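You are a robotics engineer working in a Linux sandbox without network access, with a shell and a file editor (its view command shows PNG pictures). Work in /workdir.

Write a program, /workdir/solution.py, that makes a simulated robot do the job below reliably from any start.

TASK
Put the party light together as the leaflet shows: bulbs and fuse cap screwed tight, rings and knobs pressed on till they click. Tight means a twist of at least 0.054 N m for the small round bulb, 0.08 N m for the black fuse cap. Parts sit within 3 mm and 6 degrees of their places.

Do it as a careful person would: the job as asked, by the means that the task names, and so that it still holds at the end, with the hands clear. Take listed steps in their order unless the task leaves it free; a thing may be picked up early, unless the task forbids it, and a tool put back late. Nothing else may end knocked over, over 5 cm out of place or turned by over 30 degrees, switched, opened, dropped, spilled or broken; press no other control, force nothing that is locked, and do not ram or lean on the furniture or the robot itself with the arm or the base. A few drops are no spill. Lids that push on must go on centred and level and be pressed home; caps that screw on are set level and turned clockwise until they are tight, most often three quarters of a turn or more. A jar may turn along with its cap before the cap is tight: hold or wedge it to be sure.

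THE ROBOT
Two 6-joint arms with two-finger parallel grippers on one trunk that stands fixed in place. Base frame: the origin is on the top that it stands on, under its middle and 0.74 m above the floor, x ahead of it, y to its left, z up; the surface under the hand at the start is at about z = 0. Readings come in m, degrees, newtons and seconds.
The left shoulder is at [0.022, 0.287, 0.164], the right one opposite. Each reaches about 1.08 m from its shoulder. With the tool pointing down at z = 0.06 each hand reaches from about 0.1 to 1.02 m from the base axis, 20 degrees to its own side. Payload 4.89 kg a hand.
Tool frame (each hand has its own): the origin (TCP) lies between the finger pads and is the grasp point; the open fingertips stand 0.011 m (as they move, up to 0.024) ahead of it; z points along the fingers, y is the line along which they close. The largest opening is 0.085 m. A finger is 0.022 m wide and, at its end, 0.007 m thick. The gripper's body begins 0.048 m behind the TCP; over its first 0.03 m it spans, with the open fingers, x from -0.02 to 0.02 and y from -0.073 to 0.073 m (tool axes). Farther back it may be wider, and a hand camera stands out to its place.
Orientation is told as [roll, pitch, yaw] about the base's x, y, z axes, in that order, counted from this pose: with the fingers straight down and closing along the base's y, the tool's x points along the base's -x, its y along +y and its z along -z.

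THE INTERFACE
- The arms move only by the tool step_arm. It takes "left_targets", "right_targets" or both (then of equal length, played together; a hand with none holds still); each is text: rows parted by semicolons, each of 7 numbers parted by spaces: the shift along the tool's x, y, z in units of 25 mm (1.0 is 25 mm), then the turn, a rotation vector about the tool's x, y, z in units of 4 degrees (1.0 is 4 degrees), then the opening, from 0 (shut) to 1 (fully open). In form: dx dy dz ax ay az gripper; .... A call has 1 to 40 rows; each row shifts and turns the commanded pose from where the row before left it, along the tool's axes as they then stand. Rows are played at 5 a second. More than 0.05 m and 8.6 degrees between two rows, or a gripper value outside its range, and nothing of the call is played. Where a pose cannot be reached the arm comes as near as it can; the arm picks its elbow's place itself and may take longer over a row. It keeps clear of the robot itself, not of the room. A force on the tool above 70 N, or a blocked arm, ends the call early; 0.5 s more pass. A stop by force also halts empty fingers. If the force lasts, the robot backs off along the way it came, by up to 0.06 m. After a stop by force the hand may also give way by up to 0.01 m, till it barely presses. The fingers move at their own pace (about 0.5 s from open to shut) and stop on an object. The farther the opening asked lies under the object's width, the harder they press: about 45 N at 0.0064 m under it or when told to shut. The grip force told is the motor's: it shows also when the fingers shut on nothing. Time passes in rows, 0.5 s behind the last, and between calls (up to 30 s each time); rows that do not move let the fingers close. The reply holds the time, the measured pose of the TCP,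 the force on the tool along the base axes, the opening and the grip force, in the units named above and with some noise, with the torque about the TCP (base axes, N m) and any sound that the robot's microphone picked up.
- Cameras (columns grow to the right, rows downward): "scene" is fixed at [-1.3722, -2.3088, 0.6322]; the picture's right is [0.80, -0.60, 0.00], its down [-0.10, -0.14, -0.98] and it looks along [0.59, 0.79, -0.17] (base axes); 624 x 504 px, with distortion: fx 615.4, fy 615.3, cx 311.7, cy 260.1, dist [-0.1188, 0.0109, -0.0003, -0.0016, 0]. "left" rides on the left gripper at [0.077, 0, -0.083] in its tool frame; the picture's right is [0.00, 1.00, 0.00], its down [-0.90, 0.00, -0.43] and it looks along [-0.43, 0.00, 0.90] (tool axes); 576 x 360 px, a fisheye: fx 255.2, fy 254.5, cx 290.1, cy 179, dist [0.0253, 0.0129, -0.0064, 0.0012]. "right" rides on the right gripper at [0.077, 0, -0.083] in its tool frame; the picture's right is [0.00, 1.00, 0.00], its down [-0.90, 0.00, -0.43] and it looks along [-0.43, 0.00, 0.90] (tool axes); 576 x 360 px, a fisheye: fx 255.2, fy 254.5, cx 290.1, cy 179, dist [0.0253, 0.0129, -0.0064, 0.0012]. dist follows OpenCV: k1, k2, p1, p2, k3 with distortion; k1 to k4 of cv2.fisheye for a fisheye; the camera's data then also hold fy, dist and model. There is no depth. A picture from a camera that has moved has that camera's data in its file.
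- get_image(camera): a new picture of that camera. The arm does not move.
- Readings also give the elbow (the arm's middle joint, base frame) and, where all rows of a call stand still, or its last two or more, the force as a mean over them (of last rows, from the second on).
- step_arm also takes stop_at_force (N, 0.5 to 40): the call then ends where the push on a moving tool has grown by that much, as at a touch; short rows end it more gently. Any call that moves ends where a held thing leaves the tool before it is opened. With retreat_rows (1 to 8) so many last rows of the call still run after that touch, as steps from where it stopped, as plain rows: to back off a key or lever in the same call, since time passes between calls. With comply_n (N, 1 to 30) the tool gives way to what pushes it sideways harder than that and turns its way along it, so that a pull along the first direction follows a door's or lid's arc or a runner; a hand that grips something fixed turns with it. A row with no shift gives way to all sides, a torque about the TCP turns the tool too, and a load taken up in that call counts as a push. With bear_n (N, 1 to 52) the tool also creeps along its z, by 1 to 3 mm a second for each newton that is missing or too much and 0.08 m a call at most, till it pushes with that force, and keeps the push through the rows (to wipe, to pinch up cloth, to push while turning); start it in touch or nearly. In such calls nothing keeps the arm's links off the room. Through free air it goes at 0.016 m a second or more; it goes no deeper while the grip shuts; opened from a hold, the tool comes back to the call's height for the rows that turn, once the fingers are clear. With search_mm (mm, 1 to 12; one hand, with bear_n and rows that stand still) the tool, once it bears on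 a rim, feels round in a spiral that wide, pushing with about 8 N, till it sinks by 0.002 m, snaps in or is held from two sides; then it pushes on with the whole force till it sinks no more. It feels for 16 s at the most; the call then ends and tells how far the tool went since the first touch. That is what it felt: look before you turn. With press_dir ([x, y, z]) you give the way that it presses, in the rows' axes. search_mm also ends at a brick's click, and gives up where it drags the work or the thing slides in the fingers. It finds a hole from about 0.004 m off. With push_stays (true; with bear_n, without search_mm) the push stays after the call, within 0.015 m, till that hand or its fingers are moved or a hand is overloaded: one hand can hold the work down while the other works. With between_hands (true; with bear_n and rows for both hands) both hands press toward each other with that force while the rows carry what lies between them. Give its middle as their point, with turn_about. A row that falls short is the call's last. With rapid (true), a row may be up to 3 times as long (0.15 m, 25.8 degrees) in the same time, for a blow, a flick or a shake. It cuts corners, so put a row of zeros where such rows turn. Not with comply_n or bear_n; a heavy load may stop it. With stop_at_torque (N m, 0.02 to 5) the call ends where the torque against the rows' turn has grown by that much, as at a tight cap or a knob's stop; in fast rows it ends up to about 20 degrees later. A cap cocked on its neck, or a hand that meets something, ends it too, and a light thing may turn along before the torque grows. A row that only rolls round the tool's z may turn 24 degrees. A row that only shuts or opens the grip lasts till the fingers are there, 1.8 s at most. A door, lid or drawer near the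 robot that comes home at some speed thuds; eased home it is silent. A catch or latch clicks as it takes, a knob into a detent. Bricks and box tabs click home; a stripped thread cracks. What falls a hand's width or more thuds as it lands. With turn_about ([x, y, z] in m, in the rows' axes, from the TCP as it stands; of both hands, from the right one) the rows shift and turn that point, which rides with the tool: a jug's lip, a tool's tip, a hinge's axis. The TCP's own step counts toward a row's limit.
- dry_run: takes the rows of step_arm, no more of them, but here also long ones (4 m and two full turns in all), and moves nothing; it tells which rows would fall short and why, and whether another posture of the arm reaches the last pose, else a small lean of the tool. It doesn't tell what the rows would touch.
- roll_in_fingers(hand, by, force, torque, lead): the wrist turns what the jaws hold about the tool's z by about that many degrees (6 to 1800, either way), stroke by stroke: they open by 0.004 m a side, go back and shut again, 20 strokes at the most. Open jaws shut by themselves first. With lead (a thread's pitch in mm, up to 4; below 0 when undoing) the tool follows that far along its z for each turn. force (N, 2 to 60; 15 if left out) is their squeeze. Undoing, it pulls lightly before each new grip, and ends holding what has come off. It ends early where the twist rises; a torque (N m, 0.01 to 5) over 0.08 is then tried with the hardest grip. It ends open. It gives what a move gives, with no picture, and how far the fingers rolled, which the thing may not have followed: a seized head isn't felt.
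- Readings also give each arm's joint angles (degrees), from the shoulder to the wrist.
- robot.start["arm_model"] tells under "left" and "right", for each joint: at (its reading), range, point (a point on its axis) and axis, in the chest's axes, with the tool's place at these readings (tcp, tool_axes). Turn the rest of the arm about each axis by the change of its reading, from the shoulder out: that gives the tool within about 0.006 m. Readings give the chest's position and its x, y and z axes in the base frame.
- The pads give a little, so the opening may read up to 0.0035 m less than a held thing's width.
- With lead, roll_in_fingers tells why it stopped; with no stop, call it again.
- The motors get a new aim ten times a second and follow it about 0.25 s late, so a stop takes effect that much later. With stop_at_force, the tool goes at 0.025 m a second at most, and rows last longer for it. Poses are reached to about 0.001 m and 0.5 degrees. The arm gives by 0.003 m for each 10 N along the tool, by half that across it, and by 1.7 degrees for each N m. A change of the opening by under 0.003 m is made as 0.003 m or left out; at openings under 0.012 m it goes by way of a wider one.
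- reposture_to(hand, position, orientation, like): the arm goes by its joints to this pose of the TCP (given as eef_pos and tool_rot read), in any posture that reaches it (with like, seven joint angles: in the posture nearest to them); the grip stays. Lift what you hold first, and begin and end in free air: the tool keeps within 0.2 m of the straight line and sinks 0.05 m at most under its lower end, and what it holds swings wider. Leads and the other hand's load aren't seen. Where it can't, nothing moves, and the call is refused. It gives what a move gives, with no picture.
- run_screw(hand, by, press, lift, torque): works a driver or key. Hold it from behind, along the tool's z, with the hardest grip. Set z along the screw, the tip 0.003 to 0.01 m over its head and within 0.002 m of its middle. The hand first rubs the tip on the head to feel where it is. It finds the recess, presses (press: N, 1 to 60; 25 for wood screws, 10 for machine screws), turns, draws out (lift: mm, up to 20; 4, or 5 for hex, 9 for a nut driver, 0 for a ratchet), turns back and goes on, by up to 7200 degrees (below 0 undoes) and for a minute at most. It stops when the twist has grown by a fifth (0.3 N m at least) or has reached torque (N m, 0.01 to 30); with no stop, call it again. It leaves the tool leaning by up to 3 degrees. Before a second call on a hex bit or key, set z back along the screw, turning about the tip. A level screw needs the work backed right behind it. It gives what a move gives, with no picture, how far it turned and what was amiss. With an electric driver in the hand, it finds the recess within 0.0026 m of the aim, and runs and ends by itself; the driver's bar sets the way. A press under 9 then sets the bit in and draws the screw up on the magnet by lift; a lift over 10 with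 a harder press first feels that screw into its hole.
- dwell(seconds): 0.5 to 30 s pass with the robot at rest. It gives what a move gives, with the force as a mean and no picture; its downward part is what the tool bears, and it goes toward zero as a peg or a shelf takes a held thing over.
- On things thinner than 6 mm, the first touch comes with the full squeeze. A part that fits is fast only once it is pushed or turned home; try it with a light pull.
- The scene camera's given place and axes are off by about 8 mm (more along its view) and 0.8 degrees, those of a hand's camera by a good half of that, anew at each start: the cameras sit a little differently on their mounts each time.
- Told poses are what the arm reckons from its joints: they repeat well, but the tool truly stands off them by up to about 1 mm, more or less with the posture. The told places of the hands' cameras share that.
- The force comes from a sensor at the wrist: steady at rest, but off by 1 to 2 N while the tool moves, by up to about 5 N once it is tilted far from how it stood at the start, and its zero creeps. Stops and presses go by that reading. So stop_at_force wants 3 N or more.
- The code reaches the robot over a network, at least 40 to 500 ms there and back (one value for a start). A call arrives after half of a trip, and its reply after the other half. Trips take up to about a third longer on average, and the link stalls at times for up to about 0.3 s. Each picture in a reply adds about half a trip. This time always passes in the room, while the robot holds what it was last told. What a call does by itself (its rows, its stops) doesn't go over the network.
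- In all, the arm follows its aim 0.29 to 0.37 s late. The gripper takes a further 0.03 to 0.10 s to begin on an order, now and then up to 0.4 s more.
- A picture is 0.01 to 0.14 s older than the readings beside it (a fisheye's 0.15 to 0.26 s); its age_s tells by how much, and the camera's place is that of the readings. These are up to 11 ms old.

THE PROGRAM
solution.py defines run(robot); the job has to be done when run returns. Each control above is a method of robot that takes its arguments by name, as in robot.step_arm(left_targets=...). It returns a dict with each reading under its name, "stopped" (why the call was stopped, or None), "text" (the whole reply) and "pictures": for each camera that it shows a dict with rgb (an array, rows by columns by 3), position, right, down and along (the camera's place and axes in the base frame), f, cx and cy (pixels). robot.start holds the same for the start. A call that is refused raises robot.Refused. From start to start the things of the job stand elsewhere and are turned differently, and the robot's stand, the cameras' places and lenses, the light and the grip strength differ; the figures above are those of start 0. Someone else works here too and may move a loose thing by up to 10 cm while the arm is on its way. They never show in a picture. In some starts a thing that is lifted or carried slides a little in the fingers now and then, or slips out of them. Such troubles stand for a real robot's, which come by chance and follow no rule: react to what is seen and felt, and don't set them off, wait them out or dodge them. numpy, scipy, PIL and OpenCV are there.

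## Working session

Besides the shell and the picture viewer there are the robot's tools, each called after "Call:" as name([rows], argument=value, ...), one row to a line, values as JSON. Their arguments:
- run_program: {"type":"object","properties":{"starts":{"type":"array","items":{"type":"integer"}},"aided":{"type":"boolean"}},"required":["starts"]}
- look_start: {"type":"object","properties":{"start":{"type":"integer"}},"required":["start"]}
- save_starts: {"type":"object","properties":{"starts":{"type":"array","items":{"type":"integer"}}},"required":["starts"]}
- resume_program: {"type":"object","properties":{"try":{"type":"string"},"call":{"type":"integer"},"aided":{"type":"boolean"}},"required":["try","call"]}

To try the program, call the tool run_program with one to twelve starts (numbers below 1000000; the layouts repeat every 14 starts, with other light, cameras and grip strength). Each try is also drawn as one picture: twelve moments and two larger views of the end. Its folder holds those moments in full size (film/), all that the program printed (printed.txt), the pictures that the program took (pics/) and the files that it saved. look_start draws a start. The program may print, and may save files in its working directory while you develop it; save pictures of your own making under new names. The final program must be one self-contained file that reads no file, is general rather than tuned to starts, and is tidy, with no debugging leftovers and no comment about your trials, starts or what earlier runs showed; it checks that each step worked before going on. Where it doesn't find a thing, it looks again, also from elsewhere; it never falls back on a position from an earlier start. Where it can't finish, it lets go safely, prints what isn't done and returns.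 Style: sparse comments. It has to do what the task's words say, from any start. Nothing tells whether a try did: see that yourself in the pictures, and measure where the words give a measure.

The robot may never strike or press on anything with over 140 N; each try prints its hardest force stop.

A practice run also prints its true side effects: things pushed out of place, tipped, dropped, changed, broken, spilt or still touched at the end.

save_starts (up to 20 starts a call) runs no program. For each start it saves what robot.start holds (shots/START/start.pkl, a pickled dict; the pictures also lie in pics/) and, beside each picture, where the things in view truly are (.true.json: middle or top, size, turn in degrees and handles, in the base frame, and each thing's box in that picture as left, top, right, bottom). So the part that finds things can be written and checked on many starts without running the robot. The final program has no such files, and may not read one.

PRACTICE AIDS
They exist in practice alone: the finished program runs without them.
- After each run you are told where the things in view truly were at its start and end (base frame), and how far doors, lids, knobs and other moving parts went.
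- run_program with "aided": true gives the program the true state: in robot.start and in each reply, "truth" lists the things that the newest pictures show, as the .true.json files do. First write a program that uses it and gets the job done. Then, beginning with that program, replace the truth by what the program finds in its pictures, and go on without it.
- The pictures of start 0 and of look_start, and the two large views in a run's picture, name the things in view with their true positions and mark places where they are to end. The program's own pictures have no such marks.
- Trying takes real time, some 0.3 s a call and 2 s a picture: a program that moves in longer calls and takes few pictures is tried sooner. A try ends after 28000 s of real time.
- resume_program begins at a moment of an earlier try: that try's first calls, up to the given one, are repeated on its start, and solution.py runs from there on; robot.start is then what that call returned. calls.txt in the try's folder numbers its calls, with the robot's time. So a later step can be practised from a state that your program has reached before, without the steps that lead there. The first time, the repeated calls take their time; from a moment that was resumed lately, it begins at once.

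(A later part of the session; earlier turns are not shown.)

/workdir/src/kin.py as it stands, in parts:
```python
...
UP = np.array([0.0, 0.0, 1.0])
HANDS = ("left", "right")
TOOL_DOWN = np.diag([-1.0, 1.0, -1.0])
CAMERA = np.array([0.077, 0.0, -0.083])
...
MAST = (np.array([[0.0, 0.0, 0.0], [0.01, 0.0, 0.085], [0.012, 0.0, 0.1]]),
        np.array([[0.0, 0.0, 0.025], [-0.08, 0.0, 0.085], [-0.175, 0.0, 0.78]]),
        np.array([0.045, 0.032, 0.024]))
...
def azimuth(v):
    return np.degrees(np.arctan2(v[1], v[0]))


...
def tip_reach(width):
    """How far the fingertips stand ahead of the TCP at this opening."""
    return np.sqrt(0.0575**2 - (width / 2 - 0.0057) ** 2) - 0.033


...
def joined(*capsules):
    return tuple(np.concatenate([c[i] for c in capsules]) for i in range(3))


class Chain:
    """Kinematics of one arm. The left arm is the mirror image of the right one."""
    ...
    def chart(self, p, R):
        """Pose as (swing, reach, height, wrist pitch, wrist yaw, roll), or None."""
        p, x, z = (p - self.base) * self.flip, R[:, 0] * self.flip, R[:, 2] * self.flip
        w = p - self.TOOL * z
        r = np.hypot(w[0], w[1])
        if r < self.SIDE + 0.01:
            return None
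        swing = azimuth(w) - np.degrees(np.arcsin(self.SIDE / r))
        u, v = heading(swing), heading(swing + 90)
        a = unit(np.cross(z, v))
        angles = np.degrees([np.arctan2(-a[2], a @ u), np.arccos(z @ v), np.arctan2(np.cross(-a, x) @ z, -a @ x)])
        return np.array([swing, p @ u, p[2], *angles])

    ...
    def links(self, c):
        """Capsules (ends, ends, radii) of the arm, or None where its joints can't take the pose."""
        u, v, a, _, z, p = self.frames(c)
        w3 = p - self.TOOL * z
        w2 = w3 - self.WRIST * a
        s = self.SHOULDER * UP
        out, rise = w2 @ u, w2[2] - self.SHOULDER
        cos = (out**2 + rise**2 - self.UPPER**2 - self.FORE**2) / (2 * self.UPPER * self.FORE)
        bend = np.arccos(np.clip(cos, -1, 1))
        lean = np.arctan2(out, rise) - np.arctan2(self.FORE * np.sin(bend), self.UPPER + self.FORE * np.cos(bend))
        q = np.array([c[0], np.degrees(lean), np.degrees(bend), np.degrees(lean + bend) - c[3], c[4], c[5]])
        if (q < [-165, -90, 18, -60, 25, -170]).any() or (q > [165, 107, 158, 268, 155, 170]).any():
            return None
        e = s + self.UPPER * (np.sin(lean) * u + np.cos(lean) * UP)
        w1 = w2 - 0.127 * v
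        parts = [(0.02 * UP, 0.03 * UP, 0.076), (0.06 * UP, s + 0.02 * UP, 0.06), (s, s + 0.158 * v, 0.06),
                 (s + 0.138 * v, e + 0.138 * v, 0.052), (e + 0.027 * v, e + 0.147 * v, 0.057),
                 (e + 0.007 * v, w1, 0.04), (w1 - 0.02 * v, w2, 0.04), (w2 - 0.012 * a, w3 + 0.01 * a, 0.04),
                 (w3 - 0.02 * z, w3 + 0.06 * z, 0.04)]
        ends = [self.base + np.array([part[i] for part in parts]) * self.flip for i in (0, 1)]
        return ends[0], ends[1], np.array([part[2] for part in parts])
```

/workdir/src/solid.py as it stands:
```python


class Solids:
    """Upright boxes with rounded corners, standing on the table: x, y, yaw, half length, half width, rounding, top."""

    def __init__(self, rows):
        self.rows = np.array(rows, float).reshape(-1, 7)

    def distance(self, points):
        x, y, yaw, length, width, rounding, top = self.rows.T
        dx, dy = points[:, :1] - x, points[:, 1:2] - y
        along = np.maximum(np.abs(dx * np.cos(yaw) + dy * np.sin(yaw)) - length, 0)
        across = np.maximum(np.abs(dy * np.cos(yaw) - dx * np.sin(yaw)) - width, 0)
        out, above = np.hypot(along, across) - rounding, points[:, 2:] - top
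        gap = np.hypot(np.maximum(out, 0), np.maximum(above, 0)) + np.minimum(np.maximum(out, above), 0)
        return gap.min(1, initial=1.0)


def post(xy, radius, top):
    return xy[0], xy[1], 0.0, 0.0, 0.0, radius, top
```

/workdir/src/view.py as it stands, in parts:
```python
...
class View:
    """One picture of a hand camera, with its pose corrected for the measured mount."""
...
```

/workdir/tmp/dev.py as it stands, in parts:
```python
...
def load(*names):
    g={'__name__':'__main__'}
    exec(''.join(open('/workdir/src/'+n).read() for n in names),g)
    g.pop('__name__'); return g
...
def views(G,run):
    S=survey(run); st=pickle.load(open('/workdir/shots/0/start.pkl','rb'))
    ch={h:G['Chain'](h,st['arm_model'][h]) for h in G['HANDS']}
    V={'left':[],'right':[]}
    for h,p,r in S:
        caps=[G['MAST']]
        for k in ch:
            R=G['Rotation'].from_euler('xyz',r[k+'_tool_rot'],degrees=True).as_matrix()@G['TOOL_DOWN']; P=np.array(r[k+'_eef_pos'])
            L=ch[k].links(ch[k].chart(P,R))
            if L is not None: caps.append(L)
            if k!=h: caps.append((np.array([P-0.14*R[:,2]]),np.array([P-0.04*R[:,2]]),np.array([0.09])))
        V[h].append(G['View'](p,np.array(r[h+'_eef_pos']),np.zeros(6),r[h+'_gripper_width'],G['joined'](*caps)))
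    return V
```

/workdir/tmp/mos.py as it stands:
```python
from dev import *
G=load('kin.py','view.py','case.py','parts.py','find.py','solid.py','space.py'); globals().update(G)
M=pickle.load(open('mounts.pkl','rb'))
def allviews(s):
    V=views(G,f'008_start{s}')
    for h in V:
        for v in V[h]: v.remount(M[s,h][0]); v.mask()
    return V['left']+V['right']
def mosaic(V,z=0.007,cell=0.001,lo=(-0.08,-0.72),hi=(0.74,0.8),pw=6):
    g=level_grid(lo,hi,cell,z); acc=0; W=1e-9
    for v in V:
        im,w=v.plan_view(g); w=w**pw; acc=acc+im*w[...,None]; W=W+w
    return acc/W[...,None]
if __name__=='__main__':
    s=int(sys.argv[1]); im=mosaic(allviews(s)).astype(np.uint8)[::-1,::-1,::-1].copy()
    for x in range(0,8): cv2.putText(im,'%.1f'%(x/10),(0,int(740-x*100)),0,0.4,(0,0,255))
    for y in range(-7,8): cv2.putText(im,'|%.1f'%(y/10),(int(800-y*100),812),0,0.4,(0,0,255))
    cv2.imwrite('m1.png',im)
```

View /workdir/start0/pics/000_scene.png

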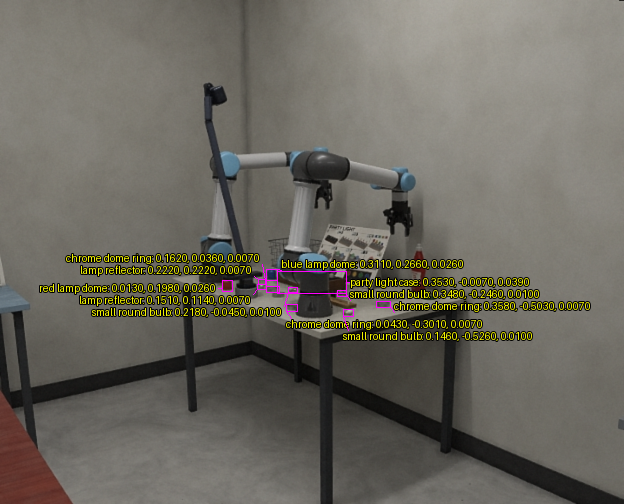

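```bash
cd /workdir/src; cat solid.py space.py > s.tmp && mv s.tmp space.py && rm solid.py; sed -i "s/'solid.py',//" ../tmp/mos.py
cat > arm.py <<'EOF'


def angle_between(A, B):
    return np.degrees(np.linalg.norm(cv2.Rodrigues(A.T @ B)[0]))


def part_way(A, B, share):
    return A @ cv2.Rodrigues(cv2.Rodrigues(A.T @ B)[0] * share)[0]


def straight(start, goal, step=0.03):
    n = int(np.ceil(max(1, np.linalg.norm(goal[0] - start[0]) / step, angle_between(start[1], goal[1]) / 8)))
    return [(start[0] + (goal[0] - start[0]) * t, part_way(start[1], goal[1], t)) for t in np.arange(1, n + 1) / n]


def lifted(pose, rise):
    return pose[0] + rise * UP, pose[1]


def at_least(pose, z):
    return lifted(pose, max(z - pose[0][2], 0.0))


def hand_balls(width):
    """The gripper and its camera as balls (x, y, z, radius) in the tool frame."""
    y, z = width / 2, tip_reach(width)
    finger = [(x, y + 0.004, z - 0.004, 0.0045) for x in (-0.007, 0, 0.007)]
    finger += [(x, y + out, z - back, r) for x in (-0.006, 0.006) for out, back, r in
               ((0.005, 0.013, 0.006), (0.006, 0.024, 0.007), (0.008, 0.036, 0.01))]
    finger += [(0, y + 0.015, z - 0.053, 0.019), (0, y / 2 + 0.024, z / 2 - 0.072, 0.025)]
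    body = [(0, 0, -0.1, 0.044), (0, 0, -0.135, 0.044), (*CAMERA, 0.026), (0.05, 0, -0.115, 0.026)]
    return np.array(finger + [(a, -b, c, r) for a, b, c, r in finger] + body)


def beads(capsules):
    return np.vstack([np.linspace([*a, r], [*b, r], 2 + int(np.linalg.norm(b - a) / 0.04)) for a, b, r in zip(*capsules)])


def capsule_gap(balls, capsules):
    a, b, r = capsules
    offset, axis = balls[:, None, :3] - a, b - a
    share = np.clip((offset * axis).sum(-1) / ((axis**2).sum(-1) + 1e-12), 0, 1)
    return (np.linalg.norm(offset - share[..., None] * axis, axis=-1) - r - balls[:, 3:]).min()


class Arm:
    """One arm; keeps track of the pose that it was last told, since rows count from there."""

    def __init__(self, rig, hand):
        self.rig, self.hand = rig, hand
        self.chain = Chain(hand, rig.robot.start["arm_model"][hand])
        self.aim, self.opening, self.mount = self.pose, 0.085, np.zeros(6)
        self.held = None  # the part between the fingers, in the tool frame
        self.parked = False

    def reads(self, name):
        return np.array(self.rig.reading[f"{self.hand}_{name}"])

    @property
    def pose(self):
        return self.reads("eef_pos"), Rotation.from_euler("xyz", self.reads("tool_rot"), degrees=True).as_matrix() @ TOOL_DOWN

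    @property
    def width(self):
        return float(self.reads("gripper_width"))

    @property
    def other(self):
        return next(arm for arm in self.rig.arms if arm is not self)

    def capsules(self, pose):
        """The whole arm with its hand, roughly."""
        p, R = pose
        hand = (p + np.array([[0, 0, -0.1], CAMERA]) @ R.T, p + np.array([[0, 0, -0.04], CAMERA]) @ R.T, np.array([0.075, 0.03]))
        return joined(self.chain.links(self.chain.chart(p, R))[0], hand)

    def arc(self, start, goal, least=1):
        """Poses that lead from start to goal by turning the joints evenly."""
        a, b = self.chain.chart(*start), self.chain.chart(*goal)
        n = least
        while True:
            poses = [self.chain.pose(c) for c in np.linspace(a, b, n + 1)]
            excess = max(max(np.linalg.norm(u[0] - v[0]) / 0.04, angle_between(u[1], v[1]) / 8.2) for u, v in zip(poses, poses[1:]))
            if excess <= 1:
                return poses[1:]
            n = int(n * excess) + 1

    def rows(self, poses):
        (p, R), rows = self.aim, []
        for q, Q in poses:
            turned = np.degrees(Rotation.from_matrix(R.T @ Q).as_rotvec())
            rows.append([*(R.T @ (q - p) / 0.025), *(turned / 4), np.clip(self.opening / 0.085, 0, 1)])
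            p, R = q, Q
        return {f"{self.hand}_targets": ";".join(" ".join(f"{value:.5f}" for value in row) for row in rows)}

    def settle(self, target=None):
        p, R = self.pose
        if target is None or np.linalg.norm(p - target[0]) > 0.0012 or angle_between(R, target[1]) > 0.45:
            self.aim = p, R
        else:
            self.aim = target[0] + 0.3 * (p - target[0]), part_way(target[1], R, 0.3)

    def at(self, pose, within=0.003):
        return np.linalg.norm(self.pose[0] - pose[0]) < within and angle_between(self.pose[1], pose[1]) < 2

    def play(self, poses, **options):
        """Plays the poses and rests at the last; gives the reply of the last call."""
        poses = [*poses, *poses[-1:] * 2]
        while True:
            now, poses = poses[:40], poses[40:]
            reply = self.rig.call("step_arm", **self.rows(now), **options)
            cut = reply["stopped"] is not None or "out of reach" in reply["text"]
            if cut or not poses:
                self.settle(None if cut or "bear_n" in options else now[-1])
                return reply
            self.aim = now[-1]

    def go(self, goal, step=0.03, **options):
        return self.play(straight(self.aim, goal, step), **options)

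    def rise(self, height):
        return self.go(lifted(self.aim, height), 0.015)

    def grip(self, width):
        self.opening = width
        self.rig.call("step_arm", **self.rows([self.aim]))

    def can_follow(self, poses):
        picked = [poses[i] for i in np.unique(np.linspace(0, len(poses) - 1, 40).round().astype(int))]
        return "every row is in reach" in self.rig.robot.dry_run(**self.rows(picked))

    def look(self):
        picture = self.rig.call("get_image", camera=self.hand)["pictures"][self.hand]
        own = self.chain.links(self.chain.chart(*self.pose))[0]
        view = View(picture, self.pose[0], self.mount, self.width, joined(MAST, own, self.other.capsules(self.other.pose)))
        self.rig.keep(view, picture, self)  #D
        return view


class Rig:
    def __init__(self, robot):
        self.robot, self.reading = robot, robot.start
        self.arms = [Arm(self, hand) for hand in HANDS]

    def call(self, name, **arguments):
        reply = getattr(self.robot, name)(**arguments)
        if "left_eef_pos" in reply or "right_eef_pos" in reply:
            self.reading = {**self.reading, **reply}
        self.log(name, arguments, reply)  #D
        return reply

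    def move_both(self, goals):
        n = max(len(arm.arc(arm.aim, goal)) for arm, goal in zip(self.arms, goals)) + 1
        paths = [arm.arc(arm.aim, goal, n) + [goal] * 2 for arm, goal in zip(self.arms, goals)]
        for i in range(0, n + 2, 40):
            left, right = (arm.rows(path[i: i + 40]) for arm, path in zip(self.arms, paths))
            reply = self.call("step_arm", **left, **right)
            for arm, path in zip(self.arms, paths):
                arm.aim = path[i: i + 40][-1]
            if reply["stopped"]:
                break
        for arm, goal in zip(self.arms, goals):
            arm.settle(goal)
EOF
python3 - <<'EOF'
k=open('kin.py').read()
k=k.replace('''        """Capsules (ends, ends, radii) of the arm, or None where its joints can't take the pose."""''','''        """Capsules (ends, ends, radii) of the arm, and whether its joints can take the pose."""''')
k=k.replace('''        if (q < [-165, -90, 18, -60, 25, -170]).any() or (q > [165, 107, 158, 268, 155, 170]).any():
            return None
''','''        allowed = (q > [-165, -90, 18, -60, 25, -170]).all() and (q < [165, 107, 158, 268, 155, 170]).all()
''')
k=k.replace("return ends[0], ends[1], np.array([part[2] for part in parts])","return (*ends, np.array([part[2] for part in parts])), allowed")
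k=k.replace('''        r = np.hypot(w[0], w[1])
        if r < self.SIDE + 0.01:
            return None
        swing = azimuth(w) - np.degrees(np.arcsin(self.SIDE / r))''','''        swing = azimuth(w) - np.degrees(np.arcsin(min(self.SIDE / np.hypot(w[0], w[1]), 1.0)))''')
k=k.replace('wrist yaw, roll), or None."""','wrist yaw, roll)."""')
open('kin.py','w').write(k)
d=open('../tmp/dev.py').read()
d=d.replace("L=ch[k].links(ch[k].chart(P,R))","L=ch[k].links(ch[k].chart(P,R))[0]")
open('../tmp/dev.py','w').write(d)
EOF
python3 - <<'EOF'
import pickle
st=pickle.load(open('/workdir/shots/0/start.pkl','rb'))
print(st['arm_model']['right']['range'], st['arm_model']['right']['at'])
EOF
```

```text
[[-170.0, 170.0], [-95.0, 112.0], [0.0, 0.0], [2.0, 164.0], [-66.0, 273.0], [-170.0, 170.0], [-175.0, 175.0]] [-4.5, 9.63, 0.0, 91.36, 100.96, 90.05, -4.53]
```

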